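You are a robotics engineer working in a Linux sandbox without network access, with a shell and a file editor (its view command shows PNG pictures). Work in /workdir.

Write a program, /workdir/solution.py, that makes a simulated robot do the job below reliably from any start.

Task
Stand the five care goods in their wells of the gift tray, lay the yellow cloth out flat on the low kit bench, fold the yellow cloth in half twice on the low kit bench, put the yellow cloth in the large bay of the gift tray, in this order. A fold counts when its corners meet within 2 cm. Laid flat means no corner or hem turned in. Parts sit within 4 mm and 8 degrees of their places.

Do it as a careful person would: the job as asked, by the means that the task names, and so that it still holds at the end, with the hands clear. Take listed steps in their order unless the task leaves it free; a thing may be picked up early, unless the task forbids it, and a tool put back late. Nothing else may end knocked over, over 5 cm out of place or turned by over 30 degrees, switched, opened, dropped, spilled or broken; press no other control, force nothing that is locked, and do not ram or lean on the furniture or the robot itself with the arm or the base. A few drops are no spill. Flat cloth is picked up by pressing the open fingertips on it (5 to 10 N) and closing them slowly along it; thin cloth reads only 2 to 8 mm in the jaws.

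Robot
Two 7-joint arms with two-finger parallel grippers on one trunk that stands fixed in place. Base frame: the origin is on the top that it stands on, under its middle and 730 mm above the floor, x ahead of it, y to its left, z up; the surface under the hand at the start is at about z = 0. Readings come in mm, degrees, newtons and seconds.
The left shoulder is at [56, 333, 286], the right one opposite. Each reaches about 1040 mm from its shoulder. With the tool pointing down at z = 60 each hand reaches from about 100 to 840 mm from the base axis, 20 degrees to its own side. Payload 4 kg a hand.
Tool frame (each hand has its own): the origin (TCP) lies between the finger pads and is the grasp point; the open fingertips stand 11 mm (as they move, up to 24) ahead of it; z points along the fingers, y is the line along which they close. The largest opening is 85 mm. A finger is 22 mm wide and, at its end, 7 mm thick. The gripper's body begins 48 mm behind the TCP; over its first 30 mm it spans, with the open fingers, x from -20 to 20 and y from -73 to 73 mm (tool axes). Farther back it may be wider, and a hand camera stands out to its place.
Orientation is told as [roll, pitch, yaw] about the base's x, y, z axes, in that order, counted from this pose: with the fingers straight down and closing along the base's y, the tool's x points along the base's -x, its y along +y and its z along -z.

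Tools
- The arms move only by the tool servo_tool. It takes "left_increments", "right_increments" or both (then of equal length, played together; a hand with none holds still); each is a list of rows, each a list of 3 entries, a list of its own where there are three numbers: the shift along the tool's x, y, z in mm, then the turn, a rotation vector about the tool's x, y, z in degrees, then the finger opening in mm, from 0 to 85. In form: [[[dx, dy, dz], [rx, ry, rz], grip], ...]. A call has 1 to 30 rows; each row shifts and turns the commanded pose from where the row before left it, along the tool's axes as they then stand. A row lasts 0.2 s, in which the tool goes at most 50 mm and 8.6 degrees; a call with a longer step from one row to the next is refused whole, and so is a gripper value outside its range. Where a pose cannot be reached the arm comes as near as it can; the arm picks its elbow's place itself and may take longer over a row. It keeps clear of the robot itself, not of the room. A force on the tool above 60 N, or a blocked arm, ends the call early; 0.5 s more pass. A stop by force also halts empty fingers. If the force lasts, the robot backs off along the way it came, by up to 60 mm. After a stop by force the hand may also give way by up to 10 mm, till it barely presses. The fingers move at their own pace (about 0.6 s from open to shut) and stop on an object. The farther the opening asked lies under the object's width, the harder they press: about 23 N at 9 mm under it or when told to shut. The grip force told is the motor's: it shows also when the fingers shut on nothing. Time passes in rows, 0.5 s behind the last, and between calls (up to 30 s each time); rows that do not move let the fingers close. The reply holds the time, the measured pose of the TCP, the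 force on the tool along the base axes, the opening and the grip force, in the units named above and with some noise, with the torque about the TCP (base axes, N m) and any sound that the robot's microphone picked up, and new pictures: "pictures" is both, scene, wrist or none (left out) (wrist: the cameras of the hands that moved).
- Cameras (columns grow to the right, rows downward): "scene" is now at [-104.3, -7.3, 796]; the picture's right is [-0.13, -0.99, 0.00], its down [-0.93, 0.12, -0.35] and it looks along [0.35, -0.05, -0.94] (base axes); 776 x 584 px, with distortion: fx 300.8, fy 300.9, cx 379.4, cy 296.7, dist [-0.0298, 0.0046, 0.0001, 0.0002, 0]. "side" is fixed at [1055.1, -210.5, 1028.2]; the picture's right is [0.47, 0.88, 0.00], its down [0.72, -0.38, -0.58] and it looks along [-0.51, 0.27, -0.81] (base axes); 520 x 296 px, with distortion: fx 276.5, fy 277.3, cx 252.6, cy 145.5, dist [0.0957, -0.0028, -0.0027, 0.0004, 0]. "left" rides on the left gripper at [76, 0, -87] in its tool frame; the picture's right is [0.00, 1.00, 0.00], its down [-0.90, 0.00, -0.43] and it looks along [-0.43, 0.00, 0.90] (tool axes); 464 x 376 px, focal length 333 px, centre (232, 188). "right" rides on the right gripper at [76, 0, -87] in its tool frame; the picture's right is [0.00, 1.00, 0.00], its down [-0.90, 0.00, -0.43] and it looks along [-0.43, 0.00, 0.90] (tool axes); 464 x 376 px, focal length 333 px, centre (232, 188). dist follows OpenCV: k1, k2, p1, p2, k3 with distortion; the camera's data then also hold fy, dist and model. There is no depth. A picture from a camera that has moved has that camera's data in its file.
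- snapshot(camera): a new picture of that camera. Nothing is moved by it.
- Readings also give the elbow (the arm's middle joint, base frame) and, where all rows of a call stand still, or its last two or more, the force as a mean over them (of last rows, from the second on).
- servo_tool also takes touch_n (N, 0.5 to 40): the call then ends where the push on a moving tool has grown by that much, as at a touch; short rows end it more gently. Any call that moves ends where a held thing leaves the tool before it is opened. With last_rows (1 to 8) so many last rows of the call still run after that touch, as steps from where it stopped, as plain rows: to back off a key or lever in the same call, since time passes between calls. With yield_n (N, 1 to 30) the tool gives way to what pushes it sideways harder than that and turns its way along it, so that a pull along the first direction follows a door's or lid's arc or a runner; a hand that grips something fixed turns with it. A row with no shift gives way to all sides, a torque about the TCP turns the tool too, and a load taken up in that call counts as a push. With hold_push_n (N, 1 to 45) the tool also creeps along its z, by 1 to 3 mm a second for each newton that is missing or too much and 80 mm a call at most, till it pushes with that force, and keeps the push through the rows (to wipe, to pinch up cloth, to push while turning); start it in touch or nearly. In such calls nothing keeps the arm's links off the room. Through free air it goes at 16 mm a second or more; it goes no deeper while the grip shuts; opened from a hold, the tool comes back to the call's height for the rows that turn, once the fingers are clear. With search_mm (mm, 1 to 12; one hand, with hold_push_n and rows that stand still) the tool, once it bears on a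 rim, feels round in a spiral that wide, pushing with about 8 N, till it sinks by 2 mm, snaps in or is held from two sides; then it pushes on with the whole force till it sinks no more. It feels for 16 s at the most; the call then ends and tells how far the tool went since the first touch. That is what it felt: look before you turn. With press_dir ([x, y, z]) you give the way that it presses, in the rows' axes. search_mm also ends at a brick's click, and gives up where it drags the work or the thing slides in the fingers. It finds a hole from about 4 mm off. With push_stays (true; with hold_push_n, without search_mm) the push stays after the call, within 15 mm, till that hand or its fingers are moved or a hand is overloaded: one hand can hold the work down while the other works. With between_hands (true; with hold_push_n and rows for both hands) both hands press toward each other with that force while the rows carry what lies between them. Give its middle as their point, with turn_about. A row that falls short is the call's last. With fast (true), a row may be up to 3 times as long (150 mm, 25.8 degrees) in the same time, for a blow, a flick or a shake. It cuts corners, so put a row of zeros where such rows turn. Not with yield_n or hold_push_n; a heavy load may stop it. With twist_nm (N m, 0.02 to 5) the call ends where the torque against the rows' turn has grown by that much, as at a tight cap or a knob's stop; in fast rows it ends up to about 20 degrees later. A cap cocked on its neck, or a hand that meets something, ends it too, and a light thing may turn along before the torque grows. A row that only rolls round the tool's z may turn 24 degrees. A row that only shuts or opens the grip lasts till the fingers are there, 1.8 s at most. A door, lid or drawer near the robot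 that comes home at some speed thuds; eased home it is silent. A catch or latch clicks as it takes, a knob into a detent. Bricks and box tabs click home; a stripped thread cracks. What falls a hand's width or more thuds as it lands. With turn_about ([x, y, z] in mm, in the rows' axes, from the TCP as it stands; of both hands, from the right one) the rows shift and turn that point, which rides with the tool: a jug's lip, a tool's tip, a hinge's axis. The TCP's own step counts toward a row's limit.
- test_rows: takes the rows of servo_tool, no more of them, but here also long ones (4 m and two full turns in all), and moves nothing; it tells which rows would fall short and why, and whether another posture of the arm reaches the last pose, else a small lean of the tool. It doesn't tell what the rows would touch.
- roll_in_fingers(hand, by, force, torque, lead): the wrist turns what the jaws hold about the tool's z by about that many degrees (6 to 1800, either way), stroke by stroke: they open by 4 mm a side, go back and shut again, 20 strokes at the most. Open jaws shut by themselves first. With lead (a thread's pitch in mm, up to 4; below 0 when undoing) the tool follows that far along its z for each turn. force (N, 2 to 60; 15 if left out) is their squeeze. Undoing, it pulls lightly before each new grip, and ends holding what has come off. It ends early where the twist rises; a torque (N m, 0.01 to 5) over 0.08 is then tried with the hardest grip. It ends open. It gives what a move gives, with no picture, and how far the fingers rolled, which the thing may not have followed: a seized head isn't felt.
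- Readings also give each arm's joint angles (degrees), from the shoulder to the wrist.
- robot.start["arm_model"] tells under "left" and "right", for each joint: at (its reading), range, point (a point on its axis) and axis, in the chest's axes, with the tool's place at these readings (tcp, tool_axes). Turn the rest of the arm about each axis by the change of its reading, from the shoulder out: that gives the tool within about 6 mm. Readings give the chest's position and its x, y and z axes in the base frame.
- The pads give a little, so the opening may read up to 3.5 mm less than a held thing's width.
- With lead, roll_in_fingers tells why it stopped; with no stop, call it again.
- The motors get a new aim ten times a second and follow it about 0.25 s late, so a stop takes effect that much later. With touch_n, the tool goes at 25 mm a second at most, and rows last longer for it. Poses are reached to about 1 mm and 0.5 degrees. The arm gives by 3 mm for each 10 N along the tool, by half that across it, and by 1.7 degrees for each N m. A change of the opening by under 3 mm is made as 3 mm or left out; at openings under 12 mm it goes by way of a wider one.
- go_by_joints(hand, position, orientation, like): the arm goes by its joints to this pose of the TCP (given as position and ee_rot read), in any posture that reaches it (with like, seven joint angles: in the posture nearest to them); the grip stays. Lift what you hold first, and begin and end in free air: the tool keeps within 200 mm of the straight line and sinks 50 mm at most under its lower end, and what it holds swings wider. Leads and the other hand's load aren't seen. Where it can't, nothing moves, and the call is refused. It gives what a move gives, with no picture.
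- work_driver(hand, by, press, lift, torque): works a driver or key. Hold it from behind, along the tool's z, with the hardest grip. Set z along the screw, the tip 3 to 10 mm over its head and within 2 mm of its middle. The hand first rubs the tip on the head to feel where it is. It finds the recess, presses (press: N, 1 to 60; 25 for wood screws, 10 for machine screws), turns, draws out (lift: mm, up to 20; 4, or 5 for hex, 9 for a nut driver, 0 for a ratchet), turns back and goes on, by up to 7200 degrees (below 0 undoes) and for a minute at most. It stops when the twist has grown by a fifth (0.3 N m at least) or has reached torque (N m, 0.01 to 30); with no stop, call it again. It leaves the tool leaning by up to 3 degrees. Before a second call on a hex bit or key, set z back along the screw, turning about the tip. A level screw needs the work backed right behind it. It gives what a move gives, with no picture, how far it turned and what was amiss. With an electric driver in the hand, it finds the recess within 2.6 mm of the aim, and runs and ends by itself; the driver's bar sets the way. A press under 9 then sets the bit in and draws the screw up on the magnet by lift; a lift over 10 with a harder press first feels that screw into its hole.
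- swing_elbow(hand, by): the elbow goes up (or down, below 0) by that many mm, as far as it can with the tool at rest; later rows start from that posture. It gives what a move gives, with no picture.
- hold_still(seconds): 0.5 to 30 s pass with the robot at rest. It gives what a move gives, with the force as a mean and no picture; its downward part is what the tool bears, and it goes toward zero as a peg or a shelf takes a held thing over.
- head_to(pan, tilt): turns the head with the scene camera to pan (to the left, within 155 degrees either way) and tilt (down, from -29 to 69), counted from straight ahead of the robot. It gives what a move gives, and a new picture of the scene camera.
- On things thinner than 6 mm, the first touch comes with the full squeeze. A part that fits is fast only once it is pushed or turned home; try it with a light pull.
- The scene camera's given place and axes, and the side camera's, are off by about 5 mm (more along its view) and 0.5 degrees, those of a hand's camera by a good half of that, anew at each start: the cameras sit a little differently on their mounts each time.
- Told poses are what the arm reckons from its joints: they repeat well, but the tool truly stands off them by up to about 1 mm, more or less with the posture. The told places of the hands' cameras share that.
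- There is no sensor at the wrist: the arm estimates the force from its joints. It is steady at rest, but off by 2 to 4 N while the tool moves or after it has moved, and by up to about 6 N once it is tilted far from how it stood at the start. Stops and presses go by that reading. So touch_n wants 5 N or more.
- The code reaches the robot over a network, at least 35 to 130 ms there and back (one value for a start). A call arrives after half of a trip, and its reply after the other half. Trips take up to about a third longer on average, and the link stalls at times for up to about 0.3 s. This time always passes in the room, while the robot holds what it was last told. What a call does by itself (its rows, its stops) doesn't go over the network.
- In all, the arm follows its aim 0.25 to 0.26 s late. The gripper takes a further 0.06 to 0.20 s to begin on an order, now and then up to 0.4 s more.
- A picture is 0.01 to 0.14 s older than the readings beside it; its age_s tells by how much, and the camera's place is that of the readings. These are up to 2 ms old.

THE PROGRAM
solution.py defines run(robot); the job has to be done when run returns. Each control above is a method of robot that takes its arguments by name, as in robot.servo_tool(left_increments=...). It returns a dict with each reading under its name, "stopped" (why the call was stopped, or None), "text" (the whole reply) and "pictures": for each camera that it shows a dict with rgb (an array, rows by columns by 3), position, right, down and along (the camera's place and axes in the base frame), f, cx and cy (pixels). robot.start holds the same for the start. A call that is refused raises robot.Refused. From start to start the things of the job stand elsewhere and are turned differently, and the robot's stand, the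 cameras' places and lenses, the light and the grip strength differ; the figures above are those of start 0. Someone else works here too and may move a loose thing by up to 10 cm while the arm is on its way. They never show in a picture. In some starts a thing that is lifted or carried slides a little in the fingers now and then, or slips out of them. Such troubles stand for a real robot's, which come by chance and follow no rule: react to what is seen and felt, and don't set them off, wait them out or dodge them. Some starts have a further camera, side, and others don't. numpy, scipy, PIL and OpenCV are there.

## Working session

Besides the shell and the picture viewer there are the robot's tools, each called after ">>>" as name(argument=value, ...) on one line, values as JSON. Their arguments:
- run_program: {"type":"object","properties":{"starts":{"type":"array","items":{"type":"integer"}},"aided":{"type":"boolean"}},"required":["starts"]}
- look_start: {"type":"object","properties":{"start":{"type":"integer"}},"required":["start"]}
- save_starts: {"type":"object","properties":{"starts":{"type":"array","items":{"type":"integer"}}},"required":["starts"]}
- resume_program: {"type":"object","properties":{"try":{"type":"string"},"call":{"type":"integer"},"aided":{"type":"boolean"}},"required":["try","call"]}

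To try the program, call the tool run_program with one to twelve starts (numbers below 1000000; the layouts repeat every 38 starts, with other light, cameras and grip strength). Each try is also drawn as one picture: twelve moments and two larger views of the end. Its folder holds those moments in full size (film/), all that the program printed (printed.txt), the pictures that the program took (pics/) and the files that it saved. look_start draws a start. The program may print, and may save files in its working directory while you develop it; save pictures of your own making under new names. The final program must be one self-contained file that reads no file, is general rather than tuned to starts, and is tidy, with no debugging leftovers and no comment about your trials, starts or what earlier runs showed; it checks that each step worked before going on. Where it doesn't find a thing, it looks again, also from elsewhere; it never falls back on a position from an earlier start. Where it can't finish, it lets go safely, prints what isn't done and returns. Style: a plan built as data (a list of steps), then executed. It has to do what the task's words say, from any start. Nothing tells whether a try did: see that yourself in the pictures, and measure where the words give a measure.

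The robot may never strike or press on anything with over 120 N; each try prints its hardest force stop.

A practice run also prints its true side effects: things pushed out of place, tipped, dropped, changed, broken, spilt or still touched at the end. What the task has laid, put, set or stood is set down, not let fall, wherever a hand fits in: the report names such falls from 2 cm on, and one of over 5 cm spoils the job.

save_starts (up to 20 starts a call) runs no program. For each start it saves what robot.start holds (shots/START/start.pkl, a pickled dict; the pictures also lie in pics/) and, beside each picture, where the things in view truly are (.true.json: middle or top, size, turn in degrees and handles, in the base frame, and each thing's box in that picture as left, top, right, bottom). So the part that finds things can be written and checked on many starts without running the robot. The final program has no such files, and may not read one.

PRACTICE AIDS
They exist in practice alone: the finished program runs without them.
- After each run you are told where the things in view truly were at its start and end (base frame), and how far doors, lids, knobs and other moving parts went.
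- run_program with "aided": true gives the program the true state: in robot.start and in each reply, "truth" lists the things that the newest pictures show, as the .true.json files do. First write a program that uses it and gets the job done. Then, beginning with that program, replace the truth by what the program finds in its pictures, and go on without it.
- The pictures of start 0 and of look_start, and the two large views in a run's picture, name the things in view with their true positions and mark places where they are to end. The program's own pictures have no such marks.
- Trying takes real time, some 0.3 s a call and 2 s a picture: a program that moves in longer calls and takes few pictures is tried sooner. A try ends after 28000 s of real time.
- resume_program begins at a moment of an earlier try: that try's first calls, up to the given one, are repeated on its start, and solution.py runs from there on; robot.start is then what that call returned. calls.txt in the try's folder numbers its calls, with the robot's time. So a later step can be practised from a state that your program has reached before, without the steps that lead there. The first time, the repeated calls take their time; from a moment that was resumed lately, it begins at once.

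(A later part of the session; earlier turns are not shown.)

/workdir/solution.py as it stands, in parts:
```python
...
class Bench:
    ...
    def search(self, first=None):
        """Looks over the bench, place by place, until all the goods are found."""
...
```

>>> run_program(starts=[2037,2040,2043,2046,2049,2052])

```text
start 2037: the program ran to its end; ended at 826 s after 291 calls; force stops 0; side effects: none; picture: runs/045_start2037/film.png
truly, at the start (base frame, mm): tin of table wax middle [472.0, 463.0, 21.0], turned -52.0 degrees; small oil bottle middle [562.0, 551.0, 51.0], turned 70.0 degrees; turned wax dauber middle [294.0, 598.0, 27.0], turned 95.0 degrees; blue filler stick middle [406.0, 538.0, 33.0], turned -26.0 degrees; red rubbing block middle [440.0, 659.0, 24.0], turned 146.0 degrees; yellow cloth middle [673.0, 385.0, 18.0], its own corners [[739.0, 424.0, 1.0], [639.0, 424.0, 1.0], [571.0, 330.0, 1.0], [753.0, 322.0, 4.0]], 30% lying open; low kit bench top [304.0, 92.0, 0.0], turned -135.0 degrees; large bay of the gift tray top [297.0, 396.0, 6.0], turned -135.0 degrees; gift tray middle [322.0, 371.0, 13.0], turned -135.0 degrees; care goods board middle [458.0, 591.0, 10.0], turned -139.0 degrees
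truly, at the end (base frame, mm): tin of table wax middle [442.0, 347.0, 19.0], turned 131.0 degrees; small oil bottle middle [406.0, 312.0, 48.0], turned -166.0 degrees; turned wax dauber middle [379.0, 285.0, 33.0], turned -60.0 degrees; blue filler stick middle [358.0, 264.0, 30.0], turned 149.0 degrees; red rubbing block middle [338.0, 244.0, 21.0], turned -135.0 degrees; yellow cloth middle [299.0, 396.0, 9.0], its own corners [[299.0, 298.0, 7.0], [294.0, 297.0, 7.0], [299.0, 296.0, 7.0], [303.0, 305.0, 16.0]], 26% lying open; low kit bench top [304.0, 92.0, 0.0], turned -135.0 degrees; large bay of the gift tray top [298.0, 395.0, 6.0], turned -135.0 degrees; care goods board middle [458.0, 591.0, 10.0], turned -139.0 degrees; gift tray middle [322.0, 370.0, 13.0], turned -135.0 degrees; rough oak board middle [42.0, -651.0, 61.0], turned 45.0 degrees
25 s: find the tray: done
376 s: stand the goods in their wells: done
376 s: find room for the cloth: done
601 s: lay the cloth out flat: done
653 s: fold the cloth once: done
720 s: fold the cloth a second time: done
808 s: put the cloth in the large bay: done
816 s: see that the goods still stand in their wells: done
The job is done.

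start 2040: the program ran to its end; ended at 625 s after 205 calls; force stops 0; side effects: none; picture: runs/045_start2040/film.png
truly, at the start (base frame, mm): tin of table wax middle [463.0, 513.0, 22.0], turned -135.0 degrees; small oil bottle middle [399.0, 556.0, 51.0], turned 22.0 degrees; turned wax dauber middle [477.0, 673.0, 36.0], turned 29.0 degrees; blue filler stick middle [296.0, 577.0, 24.0], turned 54.0 degrees; red rubbing block middle [537.0, 544.0, 24.0], turned -120.0 degrees; yellow cloth middle [642.0, 397.0, 17.0], its own corners [[722.0, 429.0, 4.0], [611.0, 434.0, 1.0], [541.0, 346.0, 1.0], [732.0, 347.0, 2.0]], 31% lying open; low kit bench top [304.0, 92.0, 0.0], turned -135.0 degrees; large bay of the gift tray top [297.0, 396.0, 6.0], turned -135.0 degrees; care goods board middle [451.0, 592.0, 10.0], turned -135.0 degrees; gift tray middle [322.0, 371.0, 13.0], turned -135.0 degrees
truly, at the end (base frame, mm): tin of table wax middle [441.0, 347.0, 19.0], turned -121.0 degrees; small oil bottle middle [407.0, 313.0, 48.0], turned -117.0 degrees; turned wax dauber middle [379.0, 285.0, 33.0], turned -91.0 degrees; blue filler stick middle [359.0, 265.0, 30.0], turned -170.0 degrees; red rubbing block middle [339.0, 244.0, 21.0], turned -135.0 degrees; yellow cloth middle [298.0, 397.0, 9.0], its own corners [[300.0, 297.0, 7.0], [295.0, 317.0, 10.0], [292.0, 300.0, 11.0], [294.0, 306.0, 13.0]], 27% lying open; low kit bench top [304.0, 92.0, 0.0], turned -135.0 degrees; large bay of the gift tray top [297.0, 395.0, 6.0], turned -135.0 degrees; care goods board middle [451.0, 592.0, 10.0], turned -135.0 degrees; gift tray middle [322.0, 370.0, 13.0], turned -135.0 degrees; rough oak board middle [42.0, -651.0, 61.0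], turned 45.0 degrees
26 s: find the tray: done
262 s: stand the goods in their wells: done
262 s: find room for the cloth: done
387 s: lay the cloth out flat: done
442 s: fold the cloth once: done
516 s: fold the cloth a second time: done
612 s: put the cloth in the large bay: done
620 s: see that the goods still stand in their wells: done
The job is done.

start 2043: the program ran to its end; ended at 610 s after 207 calls; force stops 0; side effects: none; picture: runs/045_start2043/film.png
truly, at the start (base frame, mm): tin of table wax middle [534.0, 530.0, 22.0], turned -178.0 degrees; small oil bottle middle [382.0, 586.0, 51.0], turned -41.0 degrees; turned wax dauber middle [434.0, 658.0, 36.0], turned 23.0 degrees; blue filler stick middle [514.0, 651.0, 24.0], turned 110.0 degrees; red rubbing block middle [399.0, 511.0, 24.0], turned -62.0 degrees; yellow cloth middle [633.0, 369.0, 16.0], its own corners [[708.0, 441.0, 2.0], [591.0, 420.0, 2.0], [558.0, 277.0, 28.0], [748.0, 352.0, 3.0]], 32% lying open; low kit bench top [304.0, 92.0, 0.0], turned -135.0 degrees; large bay of the gift tray top [297.0, 396.0, 6.0], turned -135.0 degrees; care goods board middle [439.0, 556.0, 10.0], turned -131.0 degrees; gift tray middle [322.0, 371.0, 13.0], turned -135.0 degrees
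truly, at the end (base frame, mm): tin of table wax middle [442.0, 348.0, 19.0], turned -146.0 degrees; small oil bottle middle [406.0, 312.0, 48.0], turned 171.0 degrees; turned wax dauber middle [380.0, 285.0, 33.0], turned -106.0 degrees; blue filler stick middle [358.0, 264.0, 30.0], turned -56.0 degrees; red rubbing block middle [339.0, 245.0, 21.0], turned -135.0 degrees; yellow cloth middle [299.0, 394.0, 9.0], its own corners [[302.0, 295.0, 7.0], [295.0, 298.0, 8.0], [293.0, 294.0, 9.0], [293.0, 297.0, 11.0]], 27% lying open; low kit bench top [304.0, 92.0, 0.0], turned -135.0 degrees; large bay of the gift tray top [297.0, 396.0, 6.0], turned -135.0 degrees; care goods board middle [439.0, 556.0, 10.0], turned -131.0 degrees; gift tray middle [322.0, 371.0, 13.0], turned -135.0 degrees; rough oak board middle [42.0, -651.0, 61.0], turned 45.0 degrees
25 s: find the tray: done
262 s: stand the goods in their wells: done
262 s: find room for the cloth: done
396 s: lay the cloth out flat: done
442 s: fold the cloth once: done
508 s: fold the cloth a second time: done
597 s: put the cloth in the large bay: done
606 s: see that the goods still stand in their wells: done
The job is done.

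start 2046: the program ran to its end; ended at 716 s after 245 calls; force stops 0; side effects: none; picture: runs/045_start2046/film.png
truly, at the start (base frame, mm): tin of table wax middle [434.0, 711.0, 21.0], turned 177.0 degrees; small oil bottle middle [349.0, 626.0, 51.0], turned 58.0 degrees; turned wax dauber middle [509.0, 628.0, 36.0], turned -47.0 degrees; blue filler stick middle [403.0, 591.0, 33.0], turned 44.0 degrees; red rubbing block middle [575.0, 586.0, 20.0], turned -22.0 degrees; yellow cloth middle [650.0, 436.0, 17.0], its own corners [[714.0, 491.0, 1.0], [591.0, 496.0, 1.0], [560.0, 374.0, 17.0], [697.0, 378.0, 1.0]], 31% lying open; low kit bench top [304.0, 92.0, 0.0], turned -135.0 degrees; large bay of the gift tray top [297.0, 396.0, 6.0], turned -135.0 degrees; gift tray middle [322.0, 371.0, 13.0], turned -135.0 degrees; care goods board middle [446.0, 597.0, 10.0], turned -149.0 degrees
truly, at the end (base frame, mm): tin of table wax middle [442.0, 345.0, 19.0], turned -81.0 degrees; small oil bottle middle [408.0, 311.0, 48.0], turned 123.0 degrees; turned wax dauber middle [381.0, 284.0, 33.0], turned 174.0 degrees; blue filler stick middle [360.0, 263.0, 30.0], turned -169.0 degrees; red rubbing block middle [341.0, 242.0, 21.0], turned -135.0 degrees; yellow cloth middle [302.0, 392.0, 8.0], its own corners [[304.0, 295.0, 7.0], [297.0, 293.0, 7.0], [298.0, 291.0, 8.0], [300.0, 300.0, 9.0]], 27% lying open; low kit bench top [304.0, 92.0, 0.0], turned -135.0 degrees; large bay of the gift tray top [298.0, 394.0, 6.0], turned -135.0 degrees; care goods board middle [446.0, 597.0, 10.0], turned -149.0 degrees; gift tray middle [323.0, 369.0, 13.0], turned -135.0 degrees; rough oak board middle [42.0, -651.0, 61.0],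 turned 45.0 degrees
26 s: find the tray: done
254 s: stand the goods in their wells: done
254 s: find room for the cloth: done
483 s: lay the cloth out flat: done
542 s: fold the cloth once: done
618 s: fold the cloth a second time: done
703 s: put the cloth in the large bay: done
712 s: see that the goods still stand in their wells: done
The job is done.

start 2049: the program ran to its end; ended at 797 s after 271 calls; force stops 0; side effects: none; picture: runs/045_start2049/film.png
truly, at the start (base frame, mm): tin of table wax middle [504.0, 497.0, 20.0], turned -22.0 degrees; small oil bottle middle [588.0, 510.0, 17.0], turned -134.0 degrees; turned wax dauber middle [332.0, 615.0, 36.0], turned -170.0 degrees; blue filler stick middle [381.0, 545.0, 33.0], turned 162.0 degrees; red rubbing block middle [441.0, 637.0, 24.0], turned 50.0 degrees; yellow cloth middle [638.0, 370.0, 15.0], its own corners [[694.0, 451.0, 1.0], [581.0, 419.0, 1.0], [620.0, 323.0, 37.0], [731.0, 340.0, 2.0]], 32% lying open; low kit bench top [304.0, 92.0, 0.0], turned -135.0 degrees; large bay of the gift tray top [297.0, 396.0, 6.0], turned -135.0 degrees; care goods board middle [439.0, 588.0, 10.0], turned -131.0 degrees; gift tray middle [322.0, 371.0, 13.0], turned -135.0 degrees
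truly, at the end (base frame, mm): tin of table wax middle [441.0, 347.0, 19.0], turned 151.0 degrees; small oil bottle middle [406.0, 312.0, 48.0], turned -45.0 degrees; turned wax dauber middle [379.0, 285.0, 33.0], turned 137.0 degrees; blue filler stick middle [359.0, 264.0, 30.0], turned -57.0 degrees; red rubbing block middle [338.0, 245.0, 21.0], turned 45.0 degrees; yellow cloth middle [297.0, 396.0, 9.0], its own corners [[295.0, 295.0, 7.0], [289.0, 298.0, 9.0], [297.0, 295.0, 10.0], [302.0, 301.0, 7.0]], 27% lying open; low kit bench top [304.0, 92.0, 0.0], turned -135.0 degrees; large bay of the gift tray top [297.0, 396.0, 6.0], turned -135.0 degrees; care goods board middle [439.0, 588.0, 10.0], turned -131.0 degrees; gift tray middle [322.0, 371.0, 13.0], turned -135.0 degrees; rough oak board middle [42.0, -651.0, 61.0], turned 45.0 degrees
26 s: find the tray: done
296 s: stand the goods in their wells: done
296 s: find room for the cloth: done
470 s: lay the cloth out flat: done
531 s: fold the cloth once: done
697 s: fold the cloth a second time: done
783 s: put the cloth in the large bay: done
792 s: see that the goods still stand in their wells: done
The job is done.

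start 2052: the program ran to its end; ended at 607 s after 203 calls; force stops 0; side effects: none; picture: runs/045_start2052/film.png
truly, at the start (base frame, mm): tin of table wax middle [458.0, 497.0, 22.0], turned 179.0 degrees; small oil bottle middle [564.0, 493.0, 17.0], turned -140.0 degrees; turned wax dauber middle [375.0, 619.0, 36.0], turned 57.0 degrees; blue filler stick middle [345.0, 651.0, 33.0], turned -49.0 degrees; red rubbing block middle [421.0, 690.0, 24.0], turned -90.0 degrees; yellow cloth middle [648.0, 372.0, 18.0], its own corners [[719.0, 419.0, 1.0], [616.0, 445.0, 1.0], [555.0, 298.0, 1.0], [738.0, 358.0, 5.0]], 29% lying open; low kit bench top [304.0, 92.0, 0.0], turned -135.0 degrees; large bay of the gift tray top [297.0, 396.0, 6.0], turned -135.0 degrees; care goods board middle [426.0, 592.0, 10.0], turned -136.0 degrees
truly, at the end (base frame, mm): tin of table wax middle [440.0, 347.0, 19.0], turned -146.0 degrees; small oil bottle middle [406.0, 313.0, 48.0], turned 111.0 degrees; turned wax dauber middle [378.0, 285.0, 33.0], turned 122.0 degrees; blue filler stick middle [358.0, 265.0, 30.0], turned 77.0 degrees; red rubbing block middle [339.0, 245.0, 21.0], turned -135.0 degrees; yellow cloth middle [299.0, 395.0, 9.0], its own corners [[308.0, 295.0, 7.0], [303.0, 302.0, 8.0], [296.0, 296.0, 10.0], [296.0, 299.0, 14.0]], 26% lying open; low kit bench top [304.0, 92.0, 0.0], turned -135.0 degrees; large bay of the gift tray top [297.0, 396.0, 6.0], turned -135.0 degrees; care goods board middle [426.0, 592.0, 10.0], turned -136.0 degrees; gift tray middle [322.0, 371.0, 13.0], turned -135.0 degrees; rough oak board middle [42.0, -651.0, 61.0], turned 45.0 degrees
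25 s: find the tray: done
295 s: stand the goods in their wells: done
295 s: find room for the cloth: done
380 s: lay the cloth out flat: done
440 s: fold the cloth once: done
512 s: fold the cloth a second time: done
593 s: put the cloth in the large bay: done
602 s: see that the goods still stand in their wells: done
The job is done.
```

```bash
cd /workdir; cp dev/final_045.py solution.py; diff solution.py runs/045_start2052/solution.py; python3 - <<'E'
import numpy as np, ast, re
C={2001:[[311,297,7],[307,299,7],[305,292,8],[307,295,12]],2004:[[299,300,7],[294,305,9],[292,299,12],[296,304,12]],2007:[[264,263,7],[264,260,8],[261,258,9],[260,264,15]],
2010:[[269,263,7],[264,264,9],[264,260,10],[267,266,13]],2013:[[313,302,7],[301,303,8],[299,293,9],[305,299,12]],2019:[[295,291,14],[299,298,13],[299,296,8],[294,296,11]],
2025:[[296,294,10],[290,304,14],[299,296,7],[297,297,9]],2028:[[303,294,7],[300,300,8],[292,294,9],[297,296,12]],2031:[[301,293,7],[298,293,7],[299,292,8],[297,298,17]],2034:[[271,280,7],[262,272,9],[262,274,13],[269,277,13]],
2037:[[299,298,7],[294,297,7],[299,296,7],[303,305,16]],2040:[[300,297,7],[295,317,10],[292,300,11],[294,306,13]],2043:[[302,295,7],[295,298,8],[293,294,9],[293,297,11]],2046:[[304,295,7],[297,293,7],[298,291,8],[300,300,9]],2049:[[295,295,7],[289,298,9],[297,295,10],[302,301,7]],2052:[[308,295,7],[303,302,8],[296,296,10],[296,299,14]]}
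print({k:round(float(np.linalg.norm(np.array(v)[:,None]-np.array(v),axis=-1).max()),1) for k,v in C.items()})
s=open('solution.py').read(); ast.parse(s); print(len(s.splitlines()), re.findall(r'open\(|pickle|truth|#DBG|imwrite',s)); print('\n'.join(l.strip() for l in s.splitlines() if l.strip().startswith('#') and '-----' not in l))
import cv2,glob,os
runs=['044_start%d'%n for n in (2025,2028,2031,2034)]+['045_start%d'%n for n in (2037,2040,2043,2046,2049,2052)]
rows=[]
for r in runs:
    fs=sorted(glob.glob(f'runs/{r}/pics/*_left.png'),key=lambda f:int(os.path.basename(f).split('_')[0])); ns=[int(os.path.basename(f).split('_')[0]) for f in fs]
    t=float(re.search(r'(\d+) s: stand',open(f'runs/{r}/printed.txt').read()).group(1)); nc=sum(float(l.split()[1])<=t for l in open(f'runs/{r}/calls.txt') if l[0].isdigit())
    sel=[f for i,f in enumerate(fs[1:-1],1) if ns[i]-ns[i-1]>=3 and ns[i+1]-ns[i]>=3 and ns[i]<nc*1.25][:10]
    ims=[cv2.resize(cv2.imread(f),(174,141)) for f in sel]; ims+=[0*ims[0]]*(10-len(ims)); ims.append(cv2.resize(cv2.imread(fs[-3]),(174,141)))
    row=np.hstack(ims); cv2.putText(row,r[-4:],(3,16),0,0.6,(0,0,255),2); rows.append(row)
cv2.imwrite('/tmp/e.png',np.vstack(rows))
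E
```

```text
18c18
< PATIENCE = 3000
---
> PATIENCE = 950
{2001: 7.9, 2004: 8.7, 2007: 9.0, 2010: 7.3, 2013: 16.8, 2019: 8.8, 2025: 13.9, 2028: 11.2, 2031: 11.9, 2034: 12.4, 2037: 15.0, 2040: 20.8, 2043: 10.0, 2046: 9.3, 2049: 13.5, 2052: 14.5}
2059 []
# Seconds after which the job isn't taken up again.
# Colours against the bench's: log brightness, log red/green, log green/blue; their spreads; how common they are.
# Heights on each thing's axis at which it is gripped, and how far the fingertips may reach past that point.
# xy is where the fingers meet. If anchored, the finger that lies toward `across` stays where it was set down.
# length is what hangs under the fingers; gap is what the hands are drawn apart to, turning in line with each other.
# grip is how the cloth is taken: 'pinch' for the top layer, 'gather' for two layers, 'nip' for a raised edge.
# Where cloth is laid: its middle, the height there, the headings it may be drawn along, how far it is dragged, what it is lifted over.
# The corners dangle under the outer fingers; landing inward sweeps them out.
# How far inside the loose edge and how wide the tries at the second fold pinch.
# Layers that have slid along each other lengthen the loose edge; the pinch follows the upper one.
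# If a step fails, its remedy is applied and the job goes back to the step named as its fallback.
# With no fallback, or once its tries are used up, the job goes on; with GIVE_UP it ends.
```

View /tmp/e.png

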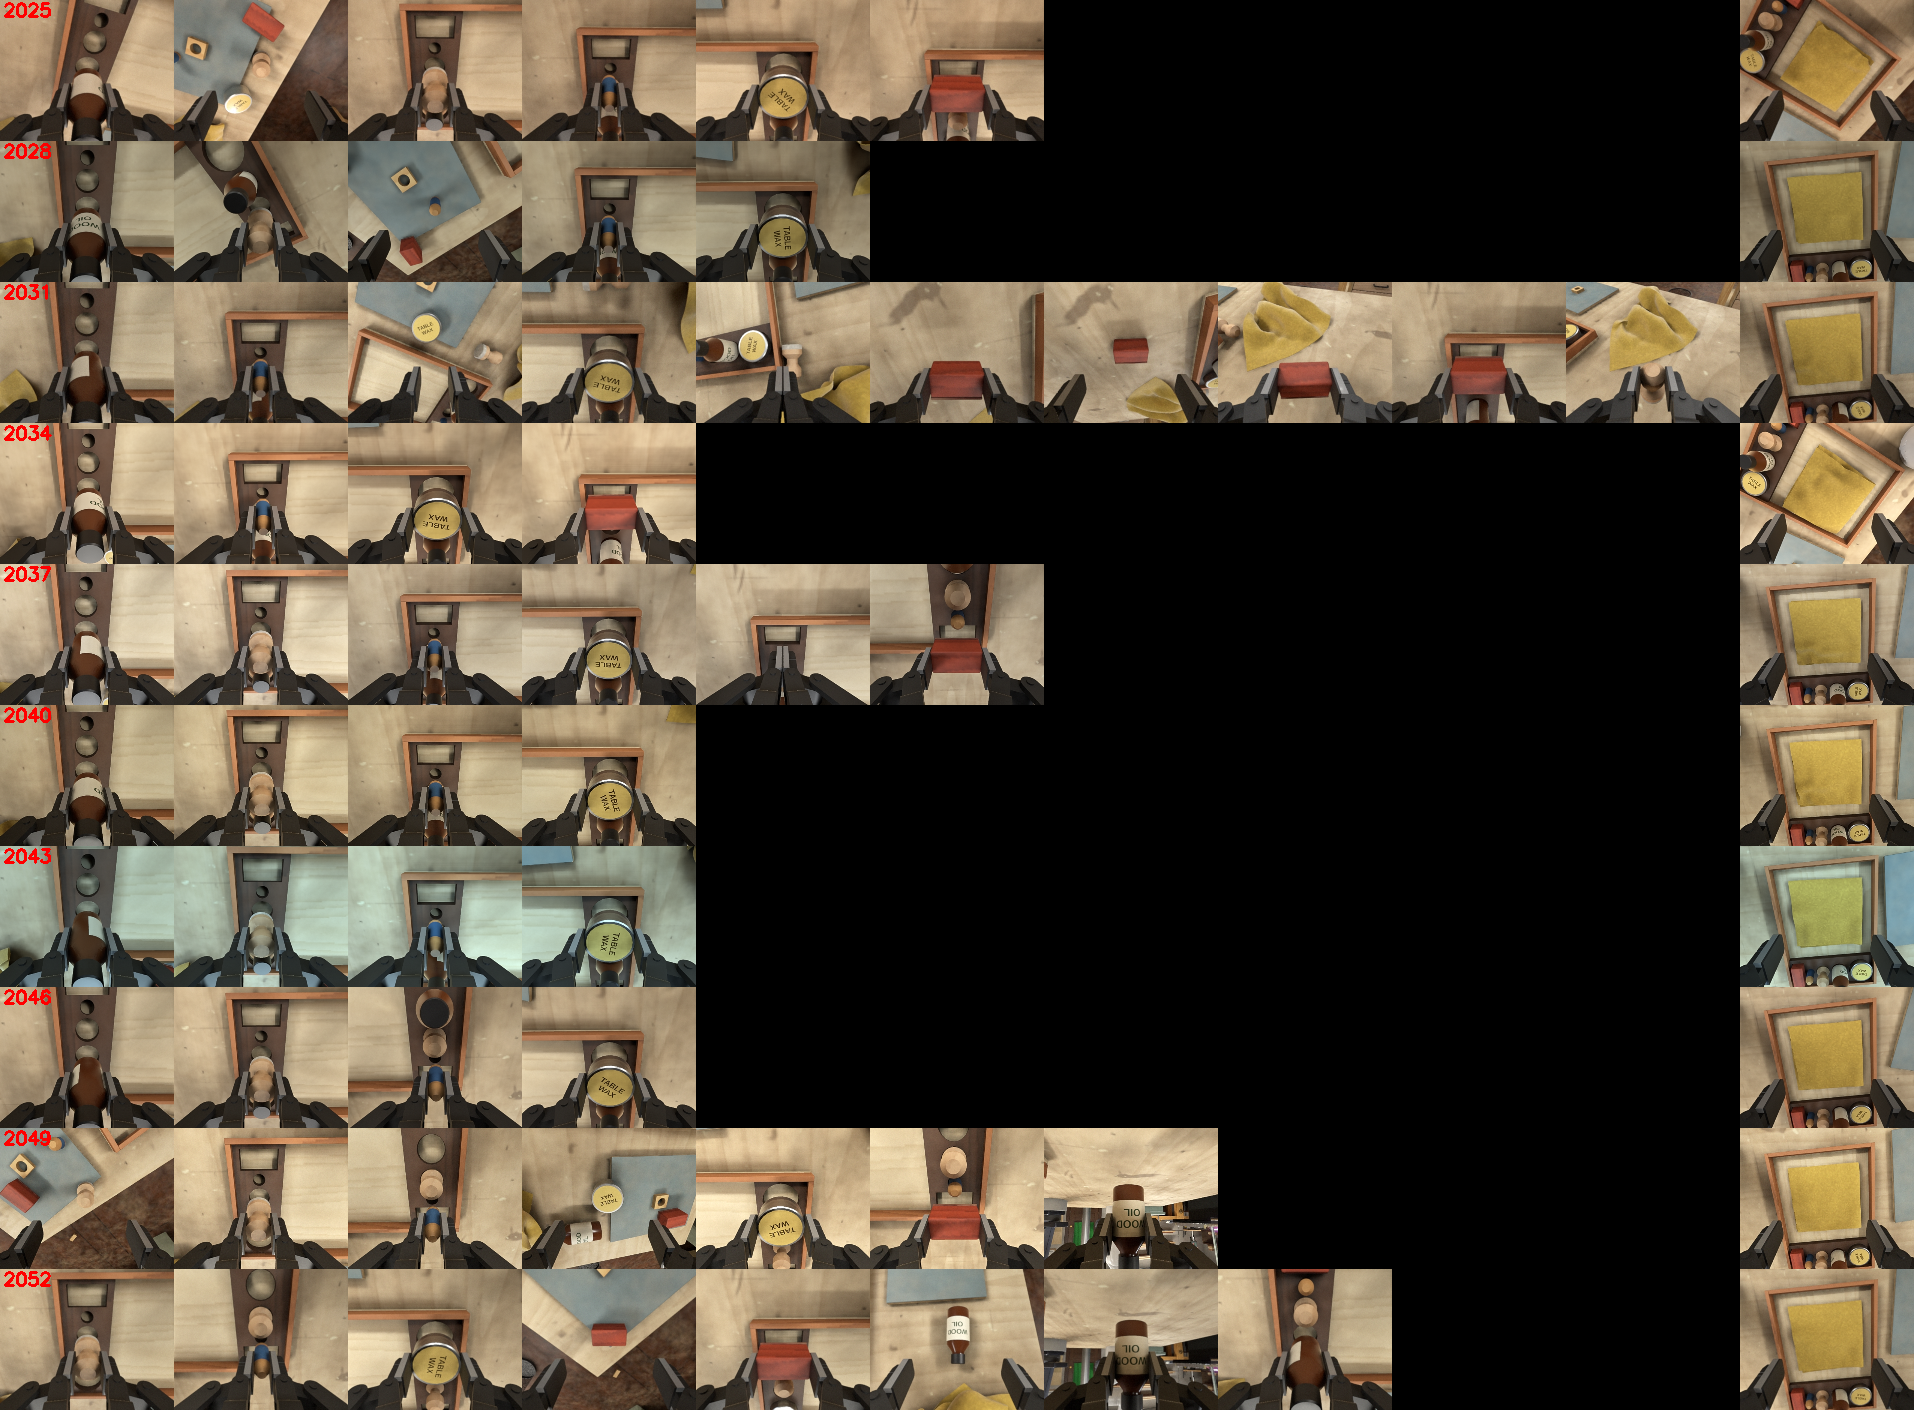

